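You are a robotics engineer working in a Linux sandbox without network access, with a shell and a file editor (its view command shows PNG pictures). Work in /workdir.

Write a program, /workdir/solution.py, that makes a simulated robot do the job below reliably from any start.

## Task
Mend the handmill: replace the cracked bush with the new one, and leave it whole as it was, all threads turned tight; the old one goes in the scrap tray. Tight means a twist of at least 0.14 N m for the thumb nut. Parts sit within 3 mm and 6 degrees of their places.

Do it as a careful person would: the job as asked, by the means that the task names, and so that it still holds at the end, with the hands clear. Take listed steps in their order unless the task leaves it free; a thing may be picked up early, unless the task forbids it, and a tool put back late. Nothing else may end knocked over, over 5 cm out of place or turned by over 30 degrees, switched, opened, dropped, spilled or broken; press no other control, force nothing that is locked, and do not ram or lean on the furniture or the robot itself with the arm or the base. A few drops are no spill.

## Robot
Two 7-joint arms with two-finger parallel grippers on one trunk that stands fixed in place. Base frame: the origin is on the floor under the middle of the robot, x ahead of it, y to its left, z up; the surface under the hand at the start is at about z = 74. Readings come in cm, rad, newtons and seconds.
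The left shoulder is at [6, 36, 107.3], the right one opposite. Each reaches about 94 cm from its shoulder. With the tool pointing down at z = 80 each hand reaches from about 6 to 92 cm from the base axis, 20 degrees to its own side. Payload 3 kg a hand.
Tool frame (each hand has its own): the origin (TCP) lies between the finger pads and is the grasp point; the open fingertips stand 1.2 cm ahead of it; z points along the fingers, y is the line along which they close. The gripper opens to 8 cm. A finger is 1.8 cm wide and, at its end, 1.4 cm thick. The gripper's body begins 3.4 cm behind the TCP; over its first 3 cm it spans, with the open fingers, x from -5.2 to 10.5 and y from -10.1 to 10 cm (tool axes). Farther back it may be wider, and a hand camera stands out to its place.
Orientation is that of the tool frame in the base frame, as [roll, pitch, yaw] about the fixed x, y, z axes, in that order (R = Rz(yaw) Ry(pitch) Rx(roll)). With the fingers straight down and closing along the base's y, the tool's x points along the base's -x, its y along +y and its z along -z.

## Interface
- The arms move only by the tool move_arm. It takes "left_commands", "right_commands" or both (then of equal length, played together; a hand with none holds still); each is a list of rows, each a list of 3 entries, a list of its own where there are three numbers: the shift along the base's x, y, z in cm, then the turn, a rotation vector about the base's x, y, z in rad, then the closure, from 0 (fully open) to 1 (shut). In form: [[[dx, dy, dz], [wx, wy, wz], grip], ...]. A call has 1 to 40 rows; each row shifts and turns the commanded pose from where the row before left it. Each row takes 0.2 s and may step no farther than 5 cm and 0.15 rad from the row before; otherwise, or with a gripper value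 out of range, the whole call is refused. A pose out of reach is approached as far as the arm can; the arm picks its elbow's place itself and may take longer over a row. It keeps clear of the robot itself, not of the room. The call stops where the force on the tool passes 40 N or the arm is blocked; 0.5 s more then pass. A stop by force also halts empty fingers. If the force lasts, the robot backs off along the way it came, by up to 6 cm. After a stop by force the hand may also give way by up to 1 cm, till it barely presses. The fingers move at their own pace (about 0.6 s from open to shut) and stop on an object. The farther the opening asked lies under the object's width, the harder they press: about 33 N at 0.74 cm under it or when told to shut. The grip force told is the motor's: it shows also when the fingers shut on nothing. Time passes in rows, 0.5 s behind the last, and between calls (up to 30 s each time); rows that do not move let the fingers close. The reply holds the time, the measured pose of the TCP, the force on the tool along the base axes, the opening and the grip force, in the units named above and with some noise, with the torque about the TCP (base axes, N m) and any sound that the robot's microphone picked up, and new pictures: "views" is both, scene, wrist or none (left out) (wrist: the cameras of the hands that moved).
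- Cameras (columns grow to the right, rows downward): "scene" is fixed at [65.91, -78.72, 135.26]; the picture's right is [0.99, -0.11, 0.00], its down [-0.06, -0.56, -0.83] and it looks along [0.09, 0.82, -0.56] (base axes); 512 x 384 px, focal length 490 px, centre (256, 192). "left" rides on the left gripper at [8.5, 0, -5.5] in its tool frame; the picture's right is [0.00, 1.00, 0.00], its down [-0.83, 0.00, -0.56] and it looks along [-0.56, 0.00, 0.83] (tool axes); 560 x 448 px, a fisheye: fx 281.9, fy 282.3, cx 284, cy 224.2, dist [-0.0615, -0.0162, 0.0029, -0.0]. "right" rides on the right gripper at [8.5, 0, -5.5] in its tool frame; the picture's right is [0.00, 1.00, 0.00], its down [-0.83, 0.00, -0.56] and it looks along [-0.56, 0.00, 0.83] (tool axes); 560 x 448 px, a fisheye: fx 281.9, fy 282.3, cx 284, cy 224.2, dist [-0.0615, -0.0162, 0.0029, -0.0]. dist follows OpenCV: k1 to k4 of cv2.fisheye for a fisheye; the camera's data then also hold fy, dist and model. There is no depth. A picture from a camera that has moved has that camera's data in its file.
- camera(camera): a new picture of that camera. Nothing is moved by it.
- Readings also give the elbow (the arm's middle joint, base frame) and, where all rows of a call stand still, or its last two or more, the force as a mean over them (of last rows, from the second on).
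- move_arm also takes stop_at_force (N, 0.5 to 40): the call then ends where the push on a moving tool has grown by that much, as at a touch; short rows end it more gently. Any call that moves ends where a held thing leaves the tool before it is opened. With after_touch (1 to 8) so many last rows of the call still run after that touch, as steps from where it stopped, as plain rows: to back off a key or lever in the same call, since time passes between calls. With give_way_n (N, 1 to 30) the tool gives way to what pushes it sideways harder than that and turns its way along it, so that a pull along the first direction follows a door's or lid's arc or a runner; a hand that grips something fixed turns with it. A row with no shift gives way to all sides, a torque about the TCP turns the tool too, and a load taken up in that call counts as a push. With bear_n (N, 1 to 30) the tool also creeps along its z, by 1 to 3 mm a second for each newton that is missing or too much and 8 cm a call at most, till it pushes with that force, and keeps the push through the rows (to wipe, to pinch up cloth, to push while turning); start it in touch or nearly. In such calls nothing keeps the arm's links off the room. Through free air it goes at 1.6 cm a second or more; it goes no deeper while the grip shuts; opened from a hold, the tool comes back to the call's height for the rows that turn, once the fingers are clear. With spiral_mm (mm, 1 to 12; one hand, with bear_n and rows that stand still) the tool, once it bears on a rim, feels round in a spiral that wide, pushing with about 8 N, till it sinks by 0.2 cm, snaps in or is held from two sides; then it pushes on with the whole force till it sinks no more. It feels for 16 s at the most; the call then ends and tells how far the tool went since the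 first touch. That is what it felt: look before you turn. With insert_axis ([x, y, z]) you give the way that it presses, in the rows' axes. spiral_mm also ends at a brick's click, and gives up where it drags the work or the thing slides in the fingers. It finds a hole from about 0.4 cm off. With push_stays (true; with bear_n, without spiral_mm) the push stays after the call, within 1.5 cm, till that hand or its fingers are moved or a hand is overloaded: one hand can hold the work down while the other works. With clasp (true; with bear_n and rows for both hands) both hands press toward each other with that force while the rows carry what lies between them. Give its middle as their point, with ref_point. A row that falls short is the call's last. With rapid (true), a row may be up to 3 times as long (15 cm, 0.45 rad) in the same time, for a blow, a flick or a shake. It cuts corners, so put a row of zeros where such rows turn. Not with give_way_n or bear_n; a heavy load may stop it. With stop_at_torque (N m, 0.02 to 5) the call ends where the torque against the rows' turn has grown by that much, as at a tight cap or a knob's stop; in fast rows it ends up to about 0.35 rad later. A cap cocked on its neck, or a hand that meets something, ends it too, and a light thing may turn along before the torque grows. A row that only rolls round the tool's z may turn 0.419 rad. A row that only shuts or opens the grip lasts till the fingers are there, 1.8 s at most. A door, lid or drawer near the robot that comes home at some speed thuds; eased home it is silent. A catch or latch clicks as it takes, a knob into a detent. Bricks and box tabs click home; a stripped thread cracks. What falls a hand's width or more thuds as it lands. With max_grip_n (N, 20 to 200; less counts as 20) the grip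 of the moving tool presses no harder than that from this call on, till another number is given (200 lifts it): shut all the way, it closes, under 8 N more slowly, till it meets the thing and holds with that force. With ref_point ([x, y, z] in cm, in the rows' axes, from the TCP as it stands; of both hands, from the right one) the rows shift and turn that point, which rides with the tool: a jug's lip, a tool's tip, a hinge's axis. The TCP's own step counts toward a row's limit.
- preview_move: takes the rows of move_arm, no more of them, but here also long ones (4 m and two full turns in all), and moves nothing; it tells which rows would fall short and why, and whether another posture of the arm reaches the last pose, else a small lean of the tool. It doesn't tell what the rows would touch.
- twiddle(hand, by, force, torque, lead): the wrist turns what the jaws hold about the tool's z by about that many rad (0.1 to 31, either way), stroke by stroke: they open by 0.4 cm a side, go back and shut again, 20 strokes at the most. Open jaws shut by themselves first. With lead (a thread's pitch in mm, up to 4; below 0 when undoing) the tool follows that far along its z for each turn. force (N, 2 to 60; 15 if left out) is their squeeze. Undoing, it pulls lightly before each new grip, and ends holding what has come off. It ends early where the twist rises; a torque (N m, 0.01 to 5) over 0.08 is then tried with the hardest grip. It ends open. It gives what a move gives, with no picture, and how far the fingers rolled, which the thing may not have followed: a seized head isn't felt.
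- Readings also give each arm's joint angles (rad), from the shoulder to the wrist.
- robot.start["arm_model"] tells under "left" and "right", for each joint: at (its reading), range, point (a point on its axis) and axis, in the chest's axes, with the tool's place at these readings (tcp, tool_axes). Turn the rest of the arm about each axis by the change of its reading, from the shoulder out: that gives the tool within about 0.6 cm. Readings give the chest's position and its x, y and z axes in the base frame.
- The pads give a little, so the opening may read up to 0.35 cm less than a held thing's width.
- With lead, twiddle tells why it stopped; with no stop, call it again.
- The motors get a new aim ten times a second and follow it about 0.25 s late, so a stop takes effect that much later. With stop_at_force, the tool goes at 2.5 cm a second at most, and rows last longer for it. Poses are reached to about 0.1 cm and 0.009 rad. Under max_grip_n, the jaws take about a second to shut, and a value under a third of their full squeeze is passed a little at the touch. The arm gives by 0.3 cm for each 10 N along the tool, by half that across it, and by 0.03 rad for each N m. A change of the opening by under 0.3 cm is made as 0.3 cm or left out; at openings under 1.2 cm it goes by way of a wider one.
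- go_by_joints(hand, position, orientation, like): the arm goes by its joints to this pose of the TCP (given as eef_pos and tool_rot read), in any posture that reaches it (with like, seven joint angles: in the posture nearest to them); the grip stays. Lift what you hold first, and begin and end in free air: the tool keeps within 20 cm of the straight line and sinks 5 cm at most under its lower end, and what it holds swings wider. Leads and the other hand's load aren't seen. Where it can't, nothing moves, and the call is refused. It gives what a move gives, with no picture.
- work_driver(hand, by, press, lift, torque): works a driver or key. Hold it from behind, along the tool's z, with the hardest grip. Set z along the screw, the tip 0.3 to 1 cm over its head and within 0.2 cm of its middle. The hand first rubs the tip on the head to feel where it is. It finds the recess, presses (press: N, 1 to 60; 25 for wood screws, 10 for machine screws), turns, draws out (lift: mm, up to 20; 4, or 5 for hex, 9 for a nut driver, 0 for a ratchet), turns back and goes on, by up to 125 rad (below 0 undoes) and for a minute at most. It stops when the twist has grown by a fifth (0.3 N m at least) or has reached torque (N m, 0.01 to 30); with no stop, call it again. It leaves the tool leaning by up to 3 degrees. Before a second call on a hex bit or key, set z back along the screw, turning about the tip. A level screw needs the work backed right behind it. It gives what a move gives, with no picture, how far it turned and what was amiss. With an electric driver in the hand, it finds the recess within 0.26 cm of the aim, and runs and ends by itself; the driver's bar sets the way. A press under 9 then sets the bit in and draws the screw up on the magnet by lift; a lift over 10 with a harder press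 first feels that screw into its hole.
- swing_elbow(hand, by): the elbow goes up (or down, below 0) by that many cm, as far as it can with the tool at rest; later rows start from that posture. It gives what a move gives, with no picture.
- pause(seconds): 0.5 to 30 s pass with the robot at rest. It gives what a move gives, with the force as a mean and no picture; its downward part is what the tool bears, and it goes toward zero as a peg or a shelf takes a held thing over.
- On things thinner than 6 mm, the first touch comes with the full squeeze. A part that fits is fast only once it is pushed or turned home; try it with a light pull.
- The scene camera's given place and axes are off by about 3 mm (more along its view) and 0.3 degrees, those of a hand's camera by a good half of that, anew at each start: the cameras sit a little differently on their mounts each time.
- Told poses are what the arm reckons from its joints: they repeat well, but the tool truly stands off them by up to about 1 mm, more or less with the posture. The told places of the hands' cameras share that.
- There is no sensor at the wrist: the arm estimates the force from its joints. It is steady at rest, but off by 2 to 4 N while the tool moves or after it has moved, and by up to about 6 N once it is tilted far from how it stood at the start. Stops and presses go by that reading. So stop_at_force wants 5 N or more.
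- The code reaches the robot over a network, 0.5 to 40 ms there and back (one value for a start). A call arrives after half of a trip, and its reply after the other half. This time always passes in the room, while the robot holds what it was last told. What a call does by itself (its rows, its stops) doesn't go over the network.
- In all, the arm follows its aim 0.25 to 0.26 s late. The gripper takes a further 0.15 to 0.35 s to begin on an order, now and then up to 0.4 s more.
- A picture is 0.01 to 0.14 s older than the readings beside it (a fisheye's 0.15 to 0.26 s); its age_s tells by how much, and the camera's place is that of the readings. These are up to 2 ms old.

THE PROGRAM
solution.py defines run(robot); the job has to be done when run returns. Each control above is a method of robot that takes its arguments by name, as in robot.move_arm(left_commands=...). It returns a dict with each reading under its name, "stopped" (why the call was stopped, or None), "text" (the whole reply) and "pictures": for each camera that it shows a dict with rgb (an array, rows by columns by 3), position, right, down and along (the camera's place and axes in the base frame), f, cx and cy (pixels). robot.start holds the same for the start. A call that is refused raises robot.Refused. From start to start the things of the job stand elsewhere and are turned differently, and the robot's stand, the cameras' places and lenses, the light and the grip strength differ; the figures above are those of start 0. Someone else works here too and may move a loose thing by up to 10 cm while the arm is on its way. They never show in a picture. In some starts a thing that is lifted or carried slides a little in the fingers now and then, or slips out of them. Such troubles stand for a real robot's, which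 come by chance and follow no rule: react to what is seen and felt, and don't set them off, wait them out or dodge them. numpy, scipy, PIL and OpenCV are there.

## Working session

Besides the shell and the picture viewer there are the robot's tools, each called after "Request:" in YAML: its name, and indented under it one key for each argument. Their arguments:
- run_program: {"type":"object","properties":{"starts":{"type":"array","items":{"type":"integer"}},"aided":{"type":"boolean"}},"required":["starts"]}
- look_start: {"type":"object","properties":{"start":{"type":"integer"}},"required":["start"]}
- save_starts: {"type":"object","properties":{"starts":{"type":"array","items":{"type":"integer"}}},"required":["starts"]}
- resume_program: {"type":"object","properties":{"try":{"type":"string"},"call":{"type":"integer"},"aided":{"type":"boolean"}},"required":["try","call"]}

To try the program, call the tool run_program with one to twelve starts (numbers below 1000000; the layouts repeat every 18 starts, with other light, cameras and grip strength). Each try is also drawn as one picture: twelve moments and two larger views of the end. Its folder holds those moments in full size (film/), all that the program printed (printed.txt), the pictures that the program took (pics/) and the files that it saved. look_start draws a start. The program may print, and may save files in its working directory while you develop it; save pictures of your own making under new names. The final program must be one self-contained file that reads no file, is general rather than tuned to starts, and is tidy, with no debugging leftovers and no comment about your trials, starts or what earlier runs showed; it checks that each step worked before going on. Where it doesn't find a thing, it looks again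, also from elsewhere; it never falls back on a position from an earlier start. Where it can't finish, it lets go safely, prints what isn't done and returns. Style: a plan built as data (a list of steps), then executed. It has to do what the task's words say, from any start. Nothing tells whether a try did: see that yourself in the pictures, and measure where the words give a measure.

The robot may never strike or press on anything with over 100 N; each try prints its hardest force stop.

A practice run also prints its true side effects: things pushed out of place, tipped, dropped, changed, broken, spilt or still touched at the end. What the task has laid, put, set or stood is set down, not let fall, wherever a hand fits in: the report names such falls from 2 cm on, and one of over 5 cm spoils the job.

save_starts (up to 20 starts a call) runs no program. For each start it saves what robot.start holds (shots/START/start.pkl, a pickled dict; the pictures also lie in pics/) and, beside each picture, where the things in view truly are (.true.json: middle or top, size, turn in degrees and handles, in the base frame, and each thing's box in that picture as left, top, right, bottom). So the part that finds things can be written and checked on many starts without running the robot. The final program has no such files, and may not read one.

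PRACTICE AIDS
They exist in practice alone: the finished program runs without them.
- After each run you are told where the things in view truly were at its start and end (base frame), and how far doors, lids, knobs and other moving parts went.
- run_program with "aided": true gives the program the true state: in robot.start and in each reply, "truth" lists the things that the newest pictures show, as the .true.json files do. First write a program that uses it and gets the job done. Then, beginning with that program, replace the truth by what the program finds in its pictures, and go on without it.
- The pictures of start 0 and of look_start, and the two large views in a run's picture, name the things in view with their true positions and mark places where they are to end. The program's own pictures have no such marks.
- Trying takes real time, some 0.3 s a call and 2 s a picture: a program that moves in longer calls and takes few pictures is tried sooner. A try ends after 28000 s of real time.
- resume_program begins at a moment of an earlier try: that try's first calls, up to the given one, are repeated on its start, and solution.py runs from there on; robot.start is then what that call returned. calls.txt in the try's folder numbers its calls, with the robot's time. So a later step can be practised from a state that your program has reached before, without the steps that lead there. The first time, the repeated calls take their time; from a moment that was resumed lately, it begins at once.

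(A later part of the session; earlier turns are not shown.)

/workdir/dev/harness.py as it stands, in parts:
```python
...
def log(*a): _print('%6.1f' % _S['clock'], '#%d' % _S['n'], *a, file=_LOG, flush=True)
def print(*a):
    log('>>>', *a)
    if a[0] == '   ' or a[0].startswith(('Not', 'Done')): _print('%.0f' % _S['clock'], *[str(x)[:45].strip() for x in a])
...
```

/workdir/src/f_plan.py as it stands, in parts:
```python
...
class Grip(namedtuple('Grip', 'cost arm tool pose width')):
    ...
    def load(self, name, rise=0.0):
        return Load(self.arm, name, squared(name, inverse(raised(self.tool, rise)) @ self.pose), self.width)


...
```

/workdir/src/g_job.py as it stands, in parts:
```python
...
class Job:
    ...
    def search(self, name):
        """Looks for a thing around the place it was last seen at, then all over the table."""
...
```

View /workdir/tmp/v4.png

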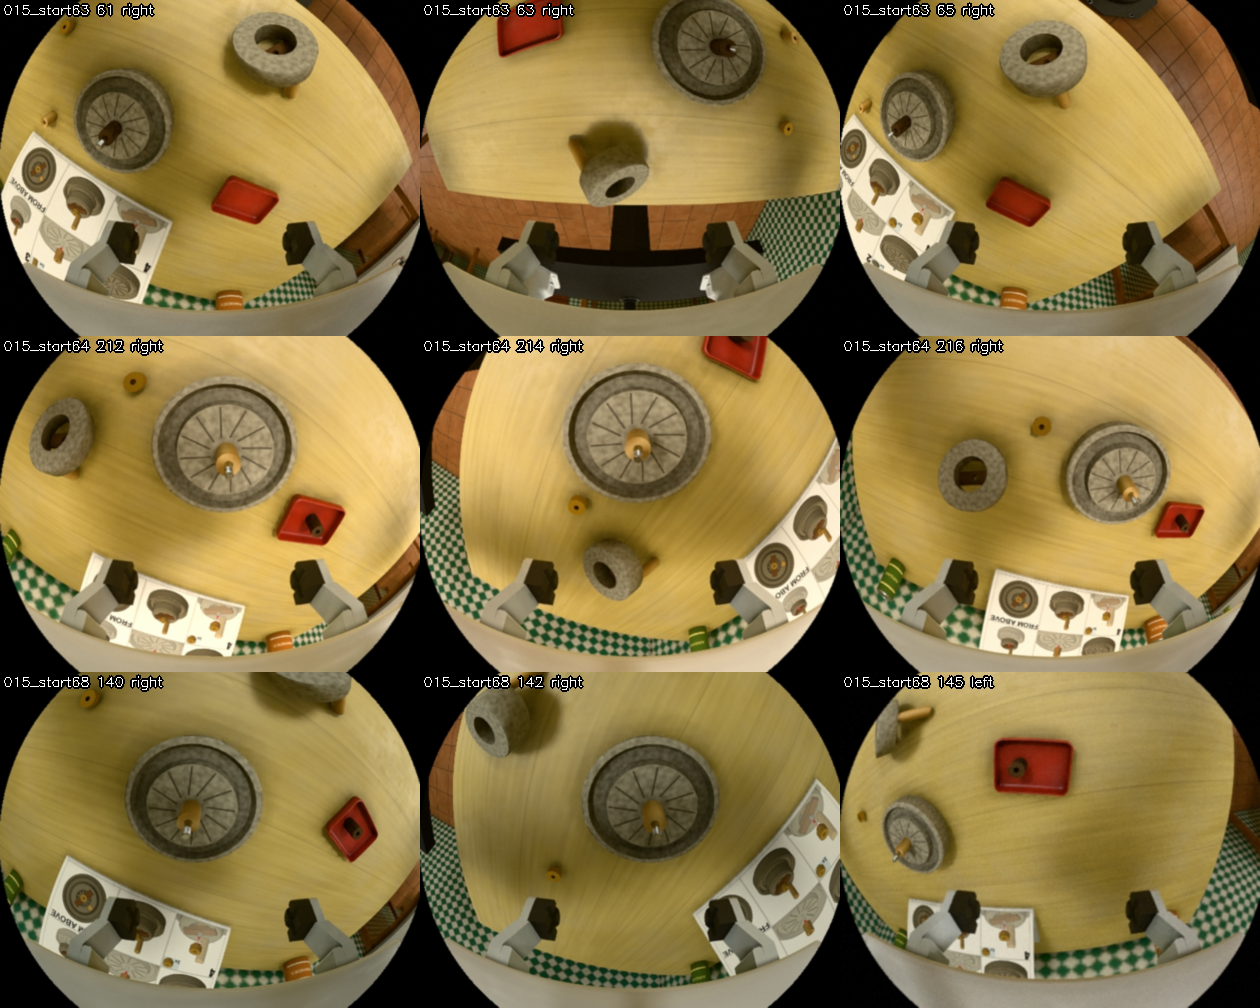

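```bash
cd /workdir && f() { awk -v a=$2 -v b=$3 '{n=substr($2,2)+0} n>=a && n<=b' runs/$1/log.txt | cut -c1-${4:-200}; }; grep -h -B2 "stopped on its way" runs/015_start{39,63,64}/log.txt | cut -c1-330 | grep -v "^--" | head -14; echo; grep -n "INJECTED drop cracked" runs/015_start36/log.txt; grep -A14 "INJECTED drop cracked" runs/015_start36/log.txt | tail -3 | cut -c1-200;  grep -v "     mv\|route" runs/015_start36/log.txt | grep -A16 "INJECTED drop cracked" | cut -c1-260
```

```text
1058.2 #393 route left to [69.82 -2.18 87.5 ] yaw 29 slant 0 top 93.5 
1061.3 #394      mv l 16  [68.96, -1.68, 93.37] F [0.4, -0.4, -2.3] Tz 0.05 gap 8.0  ['left hand out of reach, approached as far as the arm can: row 10 (row 10: joint 1 at its end (1 is at the shoulder); short by 0.2 cm and 0.105 rad)']
1061.3 #394 >>>     the left hand was stopped on its way: the arm fell short
1061.3 #394 route left to [69.82 -2.18 92.  ] yaw -31 slant 0 top 93.4 
1062.4 #395      mv l 9  [69.1, -1.58, 93.42] F [0.3, -0.1, -0.8] Tz 0.07 gap 8.0  ['left hand out of reach, approached as far as the arm can: row 3 (row 3: joint 1 at its end (1 is at the shoulder); short by 0.2 cm and 0.087 rad)']
1062.4 #395 >>>     the left hand was stopped on its way: the arm fell short
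1062.4 #395 route left to [69.82 -2.18 92.  ] yaw -31 slant 0 top 93.4 
1063.6 #396      mv l 9  [69.1, -1.6, 93.44] F [-0.5, 0.1, -0.7] Tz 0.15 gap 8.0  ['left hand out of reach, approached as far as the arm can: row 3 (row 3: joint 1 at its end (1 is at the shoulder); short by 0.2 cm and 0.087 rad)']
1063.6 #396 >>>     the left hand was stopped on its way: the arm fell short
1478.8 #470 route left to [71.11  3.06 97.72] yaw -151 slant 15 camdown top 98.5 
1483.4 #471      mv l 21  [70.6, 2.75, 97.77] F [-0.7, -1.0, -0.5] Tz 0.2 gap 8.0  ['left hand out of reach, approached as far as the arm can: row 18 (row 18: joint 1 at its end (1 is at the shoulder); short by 0.2 cm and 0.07 rad)']
1483.4 #471 >>>     the left hand was stopped on its way: the arm fell short
2118.0 #666 route left to [ 75.94  62.87 101.02] yaw 21 slant 15 camdown top 101.0 
2121.3 #667      mv l 20  [60.46, 71.24, 100.98] F [-0.7, 1.8, -0.1] Tz -0.18 gap 7.98  ['left hand out of reach, approached as far as the arm can: row 3 (row 3: joint 1 at its end (1 is at the shoulder); short by 1.1 cm and 0.122 rad)']

152: 312.3 #94 INJECTED drop cracked bush [82.35 -3.64 84.57] off axis 11.5
 331.6 #100 route right to [80.85 -2.75 83.23] yaw -37 slant 15 camdown top 108.0 
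 336.8 #101      mv r 21  [80.89, -2.78, 83.26] F [-0.8, -1.3, 0.0] Tz 0.01 gap 3.46  
 337.9 #102      mv r 1  [80.88, -2.81, 83.23] F [-0.2, -1.2, 0.3] Tz 0.02 gap 8.0  
 312.3 #94 INJECTED drop cracked bush [82.35 -3.64 84.57] off axis 11.5
 312.3 #94 >>>     the cracked bush slipped out of the fingers
 323.4 #99 spots cracked bush [[82.0, -4.0, 76.0], [91.0, 10.0, 76.0], [66.0, -12.0, 76.0], [89.0, -16.0, 76.0], [91.0, 20.0, 76.0], [120.0, -36.0, 76.0], [84.0, 12.0, 76.0]] (1.9s)
 348.1 #105 spots cracked bush [[82.0, -4.0, 76.0], [92.0, 16.0, 76.0], [130.0, -42.0, 76.0], [88.0, -12.0, 76.0], [121.0, -36.0, 76.0], [70.0, -12.0, 76.0], [67.0, -12.0, 76.0]] (1.6s)
 348.1 #105 identify cracked bush at [82.5 -4.5 75.5] q0.84 est [82.35 -4.09 75.83] lean 0.6 yaw -0 | err [ 0.05 -0.09  0.03] tilt 0 yaw -30.0 
 348.1 #105 choose None (4.0s)
 348.1 #105 choose None (7.8s)
 348.1 #105 choose None (7.4s)
 348.1 #105 >>>     no hand can take the cracked bush
 380.4 #109 spots cracked bush [[82.0, -5.0, 76.0], [92.0, 16.0, 76.0], [66.0, -14.0, 76.0], [91.0, 10.0, 76.0], [84.0, 12.0, 76.0]] (1.2s)
 393.8 #113 spots cracked bush [[82.0, -6.0, 76.0], [92.0, 15.0, 76.0], [127.0, -40.0, 76.0], [121.0, -36.0, 76.0], [68.0, -12.0, 76.0]] (1.3s)
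 393.8 #113 identify cracked bush at [82.  -5.5 75.5] q0.90 est [82.33 -4.07 75.84] lean 0.2 yaw 0 | err [ 0.03 -0.07  0.04] tilt 0 yaw -30.0 (1.2s)
 393.8 #113 choose None (3.8s)
 393.8 #113 choose None (5.9s)
 393.8 #113 choose None (5.9s)
 393.8 #113 >>>     no hand can take the cracked bush
 422.8 #117 spots cracked bush [[82.0, -5.0, 76.0], [92.0, 16.0, 76.0], [66.0, -14.0, 76.0], [91.0, 10.0, 76.0], [84.0, 12.0, 76.0]] (1.2s)
```

```bash
cd /workdir && grep -v "     mv\|route" runs/015_start51/log.txt | grep -A36 "INJECTED drop cracked" | cut -c1-190; echo; grep -n "put the runner back\|does not go onto" runs/015_start43/log.txt
```

```text
 335.9 #88 INJECTED drop cracked bush [80.1  -6.12 85.59] off axis 6.7
 335.9 #88 >>>     the cracked bush slipped out of the fingers
 343.9 #93 spots cracked bush [[80.0, -6.0, 80.0], [78.0, -22.0, 76.0], [81.0, 56.0, 76.0], [70.0, -10.0, 76.0], [95.0, 56.0, 76.0]] (1.2s)
 354.9 #97 spots cracked bush [[79.0, -4.0, 80.0], [80.0, -26.0, 76.0], [78.0, -26.0, 76.0], [73.0, -16.0, 76.0], [71.0, -27.0, 76.0], [130.0, -35.0, 76.0]] (1.2s)
 354.9 #97 identify cracked bush at [79.  -4.5 79.7] q0.41 est [79.49 -5.93 79.98] lean 83.7 yaw -164 | err [-0.61  0.37  0.18] tilt 129 yaw -170.0 (1.1s)
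 369.1 #101 spots cracked bush [[82.0, -22.0, 76.0], [74.0, 11.0, 76.0], [66.0, -33.0, 76.0]] (1.2s)
 369.1 #101 identify cracked bush at [ 82.5 -22.5  75.5] q0.38 est [ 81.1  -23.31  75.28] lean 81.0 yaw 91 | err [  1.   -17.01  -4.52] tilt 129 yaw -170.0 (1.1s)
 385.8 #106 spots cracked bush [[82.0, 60.0, 76.0], [130.0, 38.0, 76.0], [110.0, 48.0, 76.0], [94.0, 61.0, 76.0], [90.0, 50.0, 76.0]] (1.2s)
 385.8 #106 identify cracked bush at [82.  60.5 75.5] q0.47 est [83.47 60.95 75.19] lean 84.6 yaw -90 | err [ 3.37 67.25 -4.61] tilt 129 yaw -170.0 
 402.1 #111 spots cracked bush [[80.0, -6.0, 80.0], [72.0, -19.0, 76.0], [70.0, -9.0, 76.0], [84.0, -28.0, 76.0]] (1.2s)
 402.1 #111 identify cracked bush at [80.5 -6.5 79.7] q0.51 est [80.03 -5.92 80.08] lean 88.0 yaw -62 | err [-0.07  0.38  0.28] tilt 129 yaw -170.0 (1.6s)
 419.8 #117 spots cracked bush [[80.0, -6.0, 80.0], [81.0, -22.0, 76.0], [75.0, 14.0, 76.0]] (1.2s)
 431.2 #121 spots cracked bush [[81.0, -22.0, 76.0], [74.0, 11.0, 76.0], [72.0, -30.0, 76.0], [79.0, -29.0, 80.0], [96.0, -27.0, 76.0]] (1.1s)
 431.2 #121 identify cracked bush at [ 81.  -22.   75.5] q0.39 est [ 81.66 -21.29  79.96] lean 86.6 yaw 120 | err [  1.56 -14.99   0.16] tilt 129 yaw -170.0 (1.2s)
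 448.3 #126 spots cracked bush [[80.0, -7.0, 80.0], [76.0, 16.0, 76.0], [74.0, 10.0, 76.0], [92.0, -6.0, 76.0], [87.0, -1.0, 76.0], [82.0, 24.0, 76.0], [86.0, 23.0, 76.0]] (1.1s)
 448.3 #126 identify cracked bush at [75.5 16.  75.9] q0.35 est [74.95 16.63 75.34] lean 82.7 yaw -90 | err [-5.15 22.93 -4.46] tilt 129 yaw -170.0 
 463.0 #131 spots cracked bush [[80.0, -4.0, 80.0], [82.0, -23.0, 76.0], [75.0, 16.0, 76.0], [86.0, 58.0, 76.0], [72.0, 6.0, 76.0]] (1.1s)
 471.9 #135 spots cracked bush [[80.0, -6.0, 80.0], [72.0, -14.0, 76.0], [126.0, -38.0, 76.0], [74.0, 16.0, 76.0], [74.0, 6.0, 76.0], [78.0, -24.0, 76.0], [130.0, 16.0, 76.0]] (1.3s)
 471.9 #135 identify cracked bush at [80.5 -6.5 79.7] q0.50 est [80.16 -5.9  79.32] lean 87.4 yaw -61 | err [ 0.06  0.4  -0.48] tilt 129 yaw -170.0 (1.7s)
 489.9 #140 spots cracked bush [[80.0, -6.0, 80.0], [72.0, 10.0, 76.0], [76.0, 16.0, 76.0], [76.0, 21.0, 76.0], [86.0, 26.0, 76.0], [80.0, 26.0, 76.0]] (1.2s)
 489.9 #140 identify cracked bush at [75.5 16.5 75.9] q0.46 est [74.72 18.26 75.53] lean 87.4 yaw 101 | err [-5.38 24.56 -4.27] tilt 129 yaw -170.0 
 502.2 #144 spots cracked bush [[130.0, 35.0, 76.0], [80.0, -5.0, 80.0], [80.0, 60.0, 76.0], [80.0, -13.0, 80.0], [79.0, 3.0, 76.0], [87.0, 56.0, 76.0]] (1.2s)
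 502.2 #144 identify cracked bush at [87.  55.5 75.5] q0.10 est [88.47 54.94 75.85] lean 1.7 yaw -0 | err [ 8.37 61.24 -3.95] tilt 129 yaw -170.0 
 517.5 #149 spots cracked bush [[80.0, -6.0, 80.0], [72.0, 7.0, 76.0]] (1.2s)
 528.5 #153 spots cracked bush [[81.0, -7.0, 80.0], [67.0, -5.0, 76.0], [70.0, 6.0, 76.0], [76.0, 14.0, 76.0]] (1.2s)
 528.5 #153 identify cracked bush at [70.   6.5 75.5] q0.30 est [69.93  8.37 75.23] lean 89.6 yaw -177 | err [-10.17  14.67  -4.57] tilt 129 yaw -170.0 
 537.4 #155 choose ('left', '[79.68 -5.2  80.5 ] yaw -64 slant 30 camdown cost 48') (1.8s)
 544.7 #158 measure bed q0.50 est [ 82.75 -12.17  79.6 ] lean 0.0 yaw 0 | err [-0.15  0.13  0.  ] tilt 0 yaw -123.0 
 544.7 #158 measure new bush q0.87 est [67.94 -9.84 75.8 ] lean 0.0 yaw 0 | err [0.04 0.06 0.  ] tilt 0 yaw 47.0 
 544.7 #158 measure cracked bush q0.44 est [79.84 -5.82 80.15] lean 93.0 yaw -63 | err [-0.26  0.48  0.35] tilt 129 yaw -170.0 
 544.7 #158 >>>     the cracked bush is not where it was
 559.8 #164 spots cracked bush [[79.0, -4.0, 80.0], [82.0, -26.0, 76.0], [81.0, 56.0, 76.0], [76.0, 6.0, 76.0], [70.0, -10.0, 76.0], [94.0, -16.0, 76.0], [96.0, -8.0, 76.0]] (1.2s)
 569.0 #168 spots cracked bush [[80.0, -6.0, 80.0], [70.0, -14.0, 76.0], [70.0, -8.0, 76.0], [84.0, -28.0, 76.0]] (1.2s)
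 569.0 #168 identify cracked bush at [80.5 -6.5 79.7] q0.49 est [80.11 -5.95 79.31] lean 87.8 yaw -61 | err [ 0.01  0.35 -0.49] tilt 129 yaw -170.0 (1.7s)
 587.3 #173 spots cracked bush [[76.0, 2.0, 76.0], [92.0, -18.0, 76.0], [82.0, -8.0, 80.0], [83.0, -27.0, 76.0], [85.0, -32.0, 76.0], [95.0, -32.0, 76.0]] (1.2s)
 587.3 #173 identify cracked bush at [ 83.  -27.   75.5] q0.42 est [ 82.02 -28.44  75.24] lean 86.2 yaw 59 | err [  1.92 -22.14  -4.56] tilt 129 yaw -170.0 (1.2s)
 606.7 #178 spots cracked bush [[130.0, 36.0, 76.0], [80.0, 60.0, 76.0], [110.0, 48.0, 76.0], [88.0, 52.0, 76.0]] (1.2s)

267: 444.5 #169 >>> put the runner back
553: 721.2 #414 >>>     the runner does not go onto the spindle
```

```bash
cd /workdir && sed -n '267,335p' runs/015_start43/log.txt | cut -c1-190; echo ...; sed -n '540,560p' runs/015_start43/log.txt | cut -c1-290; grep "measure bed\|measure_bed" runs/015_start43/log.txt | cut -c1-140
```

```text
 444.5 #169 >>> put the runner back
 444.5 #170 choose ('right', '[61.61 17.   82.2 ] yaw 42 slant 4 camdown cost 19') (1.1s)
 444.5 #170 route right to [61.61 17.   88.7 ] yaw 42 slant 4 camdown top 88.7 
 448.4 #171      mv r 11  [61.58, 16.96, 88.75] F [-0.3, 2.6, 1.0] Tz -0.08 gap 3.78  
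 449.7 #172      mv r 1  [61.59, 16.95, 88.76] F [-0.4, 2.6, 0.9] Tz -0.09 gap 3.48  
 450.6 #173      mv r 2 {'views': 'wrist'} [61.58, 16.95, 88.76] F [-0.5, 2.6, 1.0] Tz -0.08 gap 3.48  
 450.6 #173 measure runner q0.86 est [59.98 13.13 79.45] lean 0.0 yaw 67 | err [0.08 0.03 0.05] tilt 0 yaw 68.0 
 451.4 #174      mv r 1  [61.58, 16.95, 88.76] F [-0.4, 2.6, 1.0] Tz -0.08 gap 3.48  
 452.3 #175      mv r 2  [61.57, 16.96, 86.74] F [-0.3, 2.3, 1.3] Tz -0.14 gap 3.48  
 454.9 #176      mv r 10 {'stop_at_force': 10} [61.61, 16.99, 82.15] F [0.3, -0.8, 1.9] Tz -0.03 gap 3.48  
 456.2 #177      mv r 1  [61.6, 17.01, 82.16] F [0.3, -0.6, 2.2] Tz -0.03 gap 2.04  
 456.2 #177 put_down runner spindle [76.69 -5.95 79.  ] lean 0
 456.2 #177 route right to [80.52 -4.22 95.26] yaw -1 slant 4 camdown top 95.7 
 461.0 #178      mv r 17  [80.6, -4.23, 95.26] F [0.2, 0.4, -4.9] Tz -0.13 gap 2.04  
 461.9 #179      mv r 2 {'views': 'wrist'} [80.6, -4.23, 95.26] F [0.3, 0.3, -4.9] Tz -0.13 gap 2.04  
 461.9 #179 measure_load runner q0.72 inhand [ 3.61 -1.71  8.4 ] est [77.21 -5.95 92.03] lean 4.5 yaw 26 | err [0.11 0.05 0.03] tilt 6 yaw 26.0 
 461.9 #179 measure bed q0.79 est [76.7 -5.9 79.6] lean 0.0 yaw 0 | err [ 0. -0.  0.] tilt 0 yaw -126.0 
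 461.9 #179 measure tray q1.00 est [90.24 15.84 75.1 ] lean 0.0 yaw -58 | err [-0.06 -0.26  0.  ] tilt 0 yaw -58.0 
 463.3 #180      mv r 1  [80.4, -4.31, 95.25] F [-1.3, 1.8, -5.9] Tz -0.04 gap 2.04  
 465.9 #181      mv r 10 {'stop_at_force': 7} [80.31, -4.25, 90.51] F [-0.7, -1.2, -4.5] Tz -0.02 gap 2.04  
 466.8 #182      mv r 1  [80.33, -4.34, 90.61] F [-0.4, -0.3, -4.4] Tz -0.05 gap 2.04  
 467.5 #183      mv r 1  [80.26, -4.28, 90.63] F [0.0, -0.5, -5.6] Tz -0.11 gap 2.04  
 468.9 #184      mv r 13 {'stop_at_force': 7.0} [80.2, -4.31, 90.26] F [-2.4, -0.9, -4.3] Tz -0.06 gap 2.04 stopped in row 4 (right hand): the force on the tool changed by as much as was ask
 469.8 #185      mv r 2 {'views': 'wrist'} [80.19, -4.28, 90.29] F [-1.3, 0.4, -5.3] Tz -0.06 gap 2.04  
 469.8 #185 measure_load runner q0.78 inhand [ 3.18 -1.69  8.53] est [76.73 -5.96 87.09] lean 5.2 yaw 25 | err [ 0.03  0.04 -0.01] tilt 6 yaw 26.0 
 470.6 #186      mv r 1 {'stop_at_force': 25} [80.22, -4.29, 90.68] F [-0.3, 1.2, -7.9] Tz -0.18 gap 2.04  
 471.4 #187      mv r 1  [80.21, -4.26, 90.68] F [-1.5, 2.6, -7.7] Tz -0.15 gap 2.04  ['right hand out of reach, approached as far as the arm can: row 1 (row 1: the arm is stretched; short b
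 472.2 #188      mv r 1 {'stop_at_force': 7} [80.24, -4.28, 90.69] F [-1.4, 2.7, -7.7] Tz -0.15 gap 2.04  ['right hand out of reach, approached as far as the arm can: row 1 (row 1: the arm i
 472.9 #189      mv r 1  [79.99, -4.11, 90.71] F [-0.1, 0.8, -8.2] Tz -0.09 gap 2.04  
 474.4 #190      mv r 1  [79.92, -4.29, 90.58] F [-0.4, 0.3, -7.3] Tz -0.05 gap 2.04  
 475.1 #191      mv r 1  [79.93, -4.3, 90.61] F [-0.3, 0.3, -7.4] Tz -0.04 gap 2.04  
 478.2 #192      mv r 13 {'stop_at_force': 7.0} [79.95, -4.24, 88.23] F [-0.9, 0.8, -4.3] Tz -0.21 gap 2.04 stopped in row 13 (right hand): the force on the tool changed by as much as was as
 479.2 #193      mv r 2 {'views': 'wrist'} [79.92, -4.24, 88.27] F [1.7, 0.2, -5.9] Tz -0.18 gap 2.04  
 479.2 #193 measure_load runner q0.79 inhand [ 2.65 -1.72  8.7 ] est [76.58 -5.99 84.99] lean 7.0 yaw 25 | err [ 0.08  0.01 -0.01] tilt 7 yaw 26.0 
 480.3 #194      mv r 3 {'stop_at_force': 13.0} [79.93, -4.26, 88.24] F [6.6, 2.4, 3.5] Tz -0.19 gap 2.04  
 481.3 #195      mv r 2 {'views': 'wrist'} [79.93, -4.26, 88.24] F [6.8, 2.4, 3.4] Tz -0.19 gap 2.04  
 481.3 #195 measure_load runner q0.80 inhand [ 2.61 -1.69  8.69] est [76.58 -5.99 84.97] lean 7.2 yaw 25 | err [ 0.08  0.01 -0.03] tilt 7 yaw 26.0 
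 483.0 #196      mv r 6 {'stop_at_force': 25} [79.93, -4.24, 90.01] F [-0.4, 2.2, -8.4] Tz -0.12 gap 2.04  
 484.0 #197      mv r 1  [79.91, -4.27, 90.12] F [-2.7, 1.7, -7.0] Tz -0.19 gap 2.04  ['right hand out of reach, approached as far as the arm can: row 1 (row 1: the arm is stretched; short b
 484.8 #198      mv r 2 {'stop_at_force': 7} [79.93, -4.29, 90.1] F [-2.2, 1.7, -6.2] Tz -0.2 gap 2.04  ['right hand out of reach, approached as far as the arm can: row 1 (row 1: the arm is 
 485.8 #199      mv r 1  [79.87, -4.26, 90.58] F [0.2, 2.2, -6.3] Tz -0.26 gap 2.04  
 486.7 #200      mv r 1  [79.92, -4.32, 90.71] F [1.6, -0.1, -5.6] Tz -0.12 gap 2.04  
 487.5 #201      mv r 1  [79.92, -4.32, 90.73] F [1.5, 0.0, -5.6] Tz -0.12 gap 2.04  
 491.0 #202      mv r 13 {'stop_at_force': 7.0} [79.91, -4.27, 88.22] F [0.5, 0.3, -4.8] Tz -0.04 gap 2.04 stopped in row 13 (right hand): the force on the tool changed by as much as was ask
 492.1 #203      mv r 2 {'views': 'wrist'} [79.91, -4.27, 88.22] F [0.2, 0.5, -5.0] Tz -0.05 gap 2.04  
 492.1 #203 measure_load runner q0.78 inhand [ 2.54 -1.66  8.72] est [76.56 -5.96 84.94] lean 7.1 yaw 25 | err [ 0.06  0.04 -0.06] tilt 7 yaw 26.0 
 493.5 #204      mv r 3 {'stop_at_force': 13.0} [79.94, -4.3, 88.19] F [6.0, 4.1, 2.6] Tz -0.04 gap 2.04  
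 494.6 #205      mv r 2 {'views': 'wrist'} [79.94, -4.3, 88.18] F [4.9, 3.3, 2.6] Tz -0.05 gap 2.04  
 494.6 #205 measure_load runner q0.79 inhand [ 2.57 -1.65  8.72] est [76.57 -5.98 84.91] lean 6.9 yaw 25 | err [0.07 0.02 0.01] tilt 6 yaw 26.0 
 496.4 #206      mv r 6 {'stop_at_force': 25} [79.99, -4.29, 90.18] F [-0.2, 2.6, -7.2] Tz -0.21 gap 2.04  
 497.1 #207      mv r 1  [79.98, -4.29, 90.13] F [0.0, 2.4, -7.4] Tz -0.2 gap 2.04  ['right hand out of reach, approached as far as the arm can: row 1 (row 1: the arm is stretched; short by 
 497.9 #208      mv r 2 {'stop_at_force': 7} [79.98, -4.29, 90.13] F [-0.2, 2.3, -7.4] Tz -0.2 gap 2.04  ['right hand out of reach, approached as far as the arm can: row 1 (row 1: the arm is
 498.8 #209      mv r 1  [79.87, -4.32, 90.62] F [2.2, 0.7, -6.1] Tz -0.15 gap 2.04  
 499.8 #210      mv r 1  [79.86, -4.41, 90.79] F [1.4, -0.6, -7.3] Tz -0.18 gap 2.04  
 502.3 #211      mv r 13 {'stop_at_force': 7.0} [79.82, -4.28, 89.07] F [-0.8, 2.8, -4.7] Tz -0.15 gap 2.04 stopped in row 9 (right hand): the force on the tool changed by as much as was ask
 503.3 #212      mv r 2 {'views': 'wrist'} [79.83, -4.29, 89.07] F [0.9, 4.4, -4.9] Tz -0.16 gap 2.04  
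 503.3 #212 measure_load runner q0.79 inhand [ 2.32 -1.67  8.76] est [76.57 -5.98 85.75] lean 8.0 yaw 25 | err [0.07 0.02 0.05] tilt 8 yaw 25.0 
 505.0 #213      mv r 7 {'stop_at_force': 13.0} [79.82, -4.29, 89.07] F [0.3, 3.8, -5.3] Tz -0.2 gap 2.04 stopped in row 6 (right hand): the force on the tool changed by as much as was asked
 505.9 #214      mv r 2 {'views': 'wrist'} [79.82, -4.3, 89.07] F [2.7, 5.8, -4.8] Tz -0.23 gap 2.04  
 505.9 #214 measure_load runner q0.77 inhand [ 2.28 -1.66  8.75] est [76.55 -6.   85.74] lean 8.5 yaw 25 | err [0.05 0.   0.04] tilt 8 yaw 25.0 
 508.1 #215      mv r 4 {'stop_at_force': 25} [79.85, -4.36, 90.88] F [-1.3, -0.4, -7.4] Tz -0.09 gap 2.07  
 509.2 #216      mv r 2  [79.8, -4.42, 90.8] F [-1.2, 1.4, -5.2] Tz -0.14 gap 2.04  ['right hand out of reach, approached as far as the arm can: row 1 (row 1: the arm is stretched; short by 
 509.9 #217      mv r 2 {'stop_at_force': 7} [79.81, -4.41, 90.8] F [-1.4, 1.4, -5.1] Tz -0.14 gap 2.07  ['right hand out of reach, approached as far as the arm can: row 1 (row 1: the arm is
 510.7 #218      mv r 1  [79.64, -4.11, 90.79] F [0.3, -0.5, -3.6] Tz -0.11 gap 2.04  
 511.8 #219      mv r 1  [79.65, -4.12, 90.8] F [0.4, -0.6, -3.5] Tz -0.11 gap 2.04  
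 513.2 #220      mv r 1  [79.6, -4.16, 90.91] F [-0.3, 2.2, -6.6] Tz -0.07 gap 2.04  
 515.4 #221      mv r 13 {'stop_at_force': 7.0} [79.69, -4.21, 89.48] F [-0.8, 1.3, -3.9] Tz -0.04 gap 2.04 stopped in row 8 (right hand): the force on the tool changed by as much as was ask
 516.4 #222      mv r 2 {'views': 'wrist'} [79.68, -4.2, 89.48] F [0.2, -0.3, -3.9] Tz 0.02 gap 2.04  
 516.4 #222 measure_load runner q0.81 inhand [ 1.92 -1.65  8.94] est [76.57 -5.91 85.95] lean 10.4 yaw 25 | err [ 0.07 -0.01 -0.05] tilt 10 yaw 26.0 
...
 708.0 #404      mv r 13 {'stop_at_force': 7.0} [78.76, -4.86, 90.74] F [-0.4, 1.6, -4.9] Tz -0.1 gap 2.07 stopped in row 5 (right hand): the force on the tool changed by as much as was asked; the commanded  
 709.1 #405      mv r 2 {'views': 'wrist'} [78.78, -4.87, 90.74] F [-0.1, 1.5, -5.3] Tz -0.1 gap 2.07  
 709.1 #405 measure_load runner q0.80 inhand [ 0.39 -1.72  9.23] est [76.04 -6.49 86.78] lean 16.3 yaw 25 | err [ 0.04  0.01 -0.02] tilt 16 yaw 25.0 
 710.3 #406      mv r 2 {'stop_at_force': 25} [78.78, -4.88, 91.2] F [-0.2, 1.1, -7.9] Tz -0.03 gap 2.07  
 711.1 #407      mv r 3  [78.73, -4.88, 91.26] F [0.5, 0.8, -7.6] Tz 0.0 gap 2.07  ['right hand out of reach, approached as far as the arm can: row 1 (row 1: the arm is stretched; short by 0.7 cm and 0.087 rad)']
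 711.8 #408      mv r 5 {'stop_at_force': 7} [78.72, -4.87, 91.25] F [0.5, 0.9, -7.6] Tz 0.0 gap 2.07  ['right hand out of reach, approached as far as the arm can: row 1 (row 1: the arm is stretched; short by 0.4 cm and 0.052 rad)']
 713.0 #409      mv r 1  [78.66, -4.72, 91.24] F [0.3, 1.8, -7.4] Tz -0.06 gap 2.07  ['right hand out of reach, approached as far as the arm can: row 1 (row 1: the arm is stretched; short by 0.7 cm and 0.0 rad)']
 716.7 #410      mv r 1  [78.65, -4.41, 91.39] F [0.4, 0.6, -6.7] Tz -0.01 gap 2.07  
 717.5 #411      mv r 1  [78.64, -4.4, 91.36] F [0.4, 0.7, -6.7] Tz -0.01 gap 2.07  ['right hand out of reach, approached as far as the arm can: row 1 (row 1: the arm is stretched; short by 0.5 cm and 0.0 rad)']
 719.3 #412      mv r 13 {'stop_at_force': 7.0} [78.61, -4.34, 90.76] F [-2.8, 0.7, -4.0] Tz -0.07 gap 2.07 stopped in row 5 (right hand): the force on the tool changed by as much as was asked; the commanded  
 720.2 #413      mv r 2 {'views': 'wrist'} [78.6, -4.38, 90.76] F [-0.6, 0.9, -4.1] Tz -0.06 gap 2.07  
 720.2 #413 measure_load runner q0.81 inhand [ 0.32 -1.73  9.25] est [75.93 -6.04 86.75] lean 16.9 yaw 25 | err [ 0.03 -0.04 -0.05] tilt 17 yaw 26.0 
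 721.2 #414      mv r 2 {'stop_at_force': 25} [78.59, -4.35, 91.36] F [-0.7, 0.6, -6.8] Tz -0.11 gap 2.07  
 721.2 #414 >>>     the runner does not go onto the spindle
 721.2 #414 put_down runner middle [62.  9. 74.] lean 0
 721.2 #414 route right to [60.53 12.83 86.48] yaw 84 slant 21 top 96.9 
 722.5 #415      mv r 18  [78.43, -4.42, 94.06] F [0.5, 1.4, -5.7] Tz -0.09 gap 2.07  ['right hand out of reach, approached as far as the arm can: row 2 (row 2: the arm is stretched; short by 2.8 cm and 0.0 rad)']
 722.5 #415 >>>     the right hand was stopped on its way: the arm fell short
 722.5 #415 put_down runner middle [62.  9. 74.] lean 0
 722.5 #415 route right to [60.53 12.83 86.48] yaw 84 slant 21 top 96.9 
 723.9 #416      mv r 12  [78.22, -4.49, 95.91] F [-1.1, -0.2, -6.8] Tz -0.07 gap 2.07  ['right hand out of reach, approached as far as the arm can: row 1 (row 1: the arm is stretched; short by 1.0 cm and 0.0 rad)']
  33.2 #12 measure_bed right [ 0.04 -0.18 -0.01  0.07  0.02  0.01] 3 views est [76.7  -5.92 79.6 ] lean 0.0 yaw 0 | err [-0.   -0.02  0.  ] 
  60.0 #20 measure bed q0.71 est [76.69 -5.89 79.6 ] lean 0.0 yaw 0 | err [-0.01  0.01  0.  ] tilt 0 yaw -126.0 
 228.9 #53 measure bed q0.69 est [76.67 -5.96 79.6 ] lean 0.0 yaw 0 | err [-0.03 -0.06  0.  ] tilt 0 yaw -126.0 
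 255.2 #70 measure bed q0.85 est [76.7 -5.9 79.6] lean 0.0 yaw 0 | err [-0.  0.  0.] tilt 0 yaw -126.0 
 304.8 #93 measure_bed left [ 0.15  0.    0.11 -0.01  0.1   0.06] 3 views est [76.82 -5.95 79.6 ] lean 0.0 yaw 0 | err [ 0.12 -0.05  0.  ] t
 321.6 #108 measure bed q0.83 est [76.71 -5.92 79.6 ] lean 0.0 yaw 0 | err [ 0.01 -0.02  0.  ] tilt 0 yaw -126.0 
 383.9 #132 measure bed q0.77 est [76.82 -5.92 79.6 ] lean 0.0 yaw 0 | err [ 0.12 -0.02  0.  ] tilt 0 yaw -126.0 
 420.4 #154 measure bed q0.70 est [76.74 -6.   79.6 ] lean 0.0 yaw 0 | err [ 0.04 -0.1   0.  ] tilt 0 yaw -126.0 
 431.9 #162 measure bed q0.78 est [76.69 -5.95 79.6 ] lean 0.0 yaw 0 | err [-0.01 -0.05  0.  ] tilt 0 yaw -126.0 
 461.9 #179 measure bed q0.79 est [76.7 -5.9 79.6] lean 0.0 yaw 0 | err [ 0. -0.  0.] tilt 0 yaw -126.0 
 756.8 #431 measure bed q0.83 est [77.43 -5.82 79.6 ] lean 0.0 yaw 0 | err [ 0.03 -0.02  0.  ] tilt 0 yaw -127.0 
 813.6 #456 measure bed q0.70 est [77.41 -5.82 79.6 ] lean 0.0 yaw 0 | err [ 0.01 -0.02  0.  ] tilt 0 yaw -127.0 
 826.2 #465 measure bed q0.69 est [77.43 -5.83 79.6 ] lean 0.0 yaw 0 | err [ 0.03 -0.03  0.  ] tilt 0 yaw -127.0 
 946.9 #530 measure bed q0.75 est [77.43 -5.84 79.6 ] lean 0.0 yaw 0 | err [ 0.03 -0.04  0.  ] tilt 0 yaw -127.0 
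 959.0 #541 measure bed q0.74 est [77.42 -5.83 79.6 ] lean 0.0 yaw 0 | err [ 0.02 -0.03  0.  ] tilt 0 yaw -127.0 
1142.1 #603 measure bed q0.76 est [77.41 -5.86 79.6 ] lean 0.0 yaw 0 | err [ 0.01 -0.06  0.  ] tilt 0 yaw -128.0 
```

```bash
cd /workdir && python3 - <<'E'
import glob,re,numpy as np
rows=[]
for f in sorted(glob.glob('runs/01[345]_start*/log.txt')):
    L=open(f).read().split('\n'); last=None; force=re.findall(r'slow_stroke.*force (3\d|2\d|4\d)',open(f).read())
    for l in L:
        if ('transfer runner' in l or 'choose (' in l) and 'slant' in l: last=l; first=True
        m=re.search(r'measure_load runner q([\d.]+) inhand \[(.*?)\].* lean ([\d.]+).*tilt (\d+)',l)
        if m and first:
            first=False
            p=np.array(m.group(2).split(),float); lever=np.sqrt(max(4.2**2-p[1]**2,0))
            rows.append((round(float(lever),1),int(m.group(4)),re.search(r'slant \d+( cam)?',last).group(0)[6:],f[5:-8].replace('_start','/'),force[:1]))
for r in sorted(rows): print(*r,end=' | ')
E
```

```text
0.0 1 0 014/44 ['39'] | 0.6 0 0 014/44 ['39'] | 0.6 0 0 015/36 [] | 0.6 0 0 015/68 [] | 0.8 0 0 015/49 ['37'] | 0.8 0 0 015/60 ['42'] | 0.8 1 0 014/40 ['32'] | 0.8 1 0 015/64 [] | 0.9 0 0 014/36 [] | 0.9 0 0 015/47 ['38'] | 0.9 0 0 015/49 ['37'] | 0.9 0 0 015/60 ['42'] | 0.9 0 4 cam 014/52 ['36'] | 1.0 0 0 014/49 [] | 1.0 0 5 cam 013/34 [] | 1.0 1 0 014/38 [] | 1.0 2 0 015/39 [] | 1.1 0 8 cam 014/37 [] | 1.1 1 4 cam 014/52 ['36'] | 1.2 0 0 015/47 ['38'] | 1.3 0 8 cam 015/37 ['39'] | 1.3 1 8 cam 015/37 ['39'] | 1.3 2 0 015/39 [] | 1.6 1 0 013/23 [] | 1.6 2 0 013/23 [] | 1.7 2 0 014/39 [] | 1.7 2 12 014/40 ['32'] | 2.3 1 8 015/43 ['35'] | 3.8 3 4 cam 015/43 ['35'] | 3.8 4 16 014/51 [] | 3.8 6 4 cam 015/43 ['35'] | 3.9 6 4 cam 014/43 [] | 
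```

```bash
cd /workdir && python3 - <<'E'
import pickle,glob
fs=sorted(glob.glob('shots/*/start.pkl'))
s=pickle.load(open(fs[0],'rb'))
m=s['arm_model']['left']
print(type(m), m if not isinstance(m,dict) else {k:(v if k!='joints' else [(j['at'],j['range']) for j in v]) for k,v in m.items()})
for f in fs[:18]:
    s=pickle.load(open(f,'rb')); print(s['left_joint angles'],s['right_joint angles'])
E
```

```text
<class 'dict'> {'at': [0.23754, 0.29426, 0.11973, 1.6242, -0.03456, 1.22662, 0.36704], 'range': [[-2.86234, 2.86234], [-1.72788, 1.72788], [-2.86234, 2.86234], [0.10472, 3.03687], [-2.86234, 2.86234], [-0.57596, 3.12414], [-3.64774, 2.07694]], 'point': [[6.0, 36.0, 0.0], [6.0, 36.0, 0.0], [14.91, 33.84, 30.24], [22.3, 31.04, 27.87], [58.77, 17.44, 22.62], [58.77, 17.44, 22.62], [66.97, 14.29, 11.91]], 'axis': [[0.0, 0.0, -1.0], [0.2354, 0.9719, 0.0], [-0.2819, 0.0683, -0.957], [0.3448, 0.938, -0.0346], [-0.879, 0.3356, 0.3387], [0.3559, 0.9345, -0.0022], [0.002, 0.0016, 1.0]], 'slides': [False, False, False, False, False, False, False], 'tcp': [66.95, 14.28, 1.91], 'tool_axes': [[-1.0, -0.0032, 0.002], [-0.0032, 1.0, -0.0016], [-0.002, -0.0016, -1.0]]}
[0.237, 0.295, 0.12, 1.625, -0.035, 1.227, 0.367] [0.026, -0.354, 0.084, 2.45, 0.035, 1.045, 0.087]
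[0.15, 0.232, 0.084, 1.84, -0.023, 1.068, 0.243] [0.037, -0.042, 0.026, 2.157, 0.0, 1.028, 0.061]
[0.08, 0.068, 0.051, 2.073, -0.005, 1.002, 0.134] [0.197, 0.04, 0.079, 1.972, -0.003, 1.129, 0.278]
[0.305, -0.201, 0.101, 2.253, 0.023, 1.089, 0.394] [-0.01, -0.106, 0.005, 2.108, 0.0, 1.141, -0.003]
[0.208, 0.045, 0.094, 2.061, -0.003, 1.033, 0.305] [0.101, -0.374, 0.094, 2.361, 0.038, 1.154, 0.175]
[0.36, -0.084, 0.087, 2.241, 0.01, 0.986, 0.442] [-0.079, -0.101, 0.019, 2.218, 0.002, 1.025, -0.061]
[0.192, 0.183, 0.089, 1.984, -0.019, 0.977, 0.291] [0.017, -0.318, 0.077, 2.299, 0.026, 1.159, 0.079]
[0.314, 0.105, 0.084, 1.829, -0.009, 1.208, 0.4] [0.103, -0.087, 0.091, 2.311, 0.009, 0.918, 0.188]
[0.257, -0.012, 0.084, 1.963, 0.002, 1.189, 0.34] [0.134, 0.115, 0.082, 1.96, -0.01, 1.068, 0.222]
[0.613, -0.218, 0.117, 2.356, 0.03, 1.002, 0.71] [-0.112, -0.316, 0.016, 2.464, 0.007, 0.993, -0.099]
[0.559, -0.283, 0.147, 2.337, 0.045, 1.084, 0.679] [0.012, -0.157, 0.082, 2.381, 0.016, 0.918, 0.084]
[0.37, -0.037, 0.122, 2.246, 0.005, 0.932, 0.489] [0.056, -0.045, 0.021, 2.236, 0.002, 0.953, 0.079]
[0.23, -0.178, 0.094, 2.334, 0.021, 0.986, 0.311] [0.087, -0.127, 0.084, 2.169, 0.012, 1.1, 0.164]
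[-0.021, -0.19, 0.084, 2.22, 0.017, 1.11, 0.052] [0.314, -0.187, 0.094, 2.33, 0.023, 1.0, 0.396]
[0.105, -0.204, 0.094, 2.211, 0.019, 1.133, 0.187] [0.18, 0.288, 0.08, 1.82, -0.026, 1.033, 0.269]
[0.258, -0.182, 0.106, 2.388, 0.024, 0.935, 0.351] [0.059, -0.155, 0.08, 2.332, 0.014, 0.969, 0.129]
[0.37, 0.035, 0.084, 1.997, -0.003, 1.11, 0.456] [0.096, -0.058, 0.021, 2.19, 0.002, 1.011, 0.117]
[0.209, -0.138, 0.124, 2.096, 0.019, 1.183, 0.325] [-0.065, -0.152, 0.01, 2.211, 0.002, 1.082, -0.056]
```

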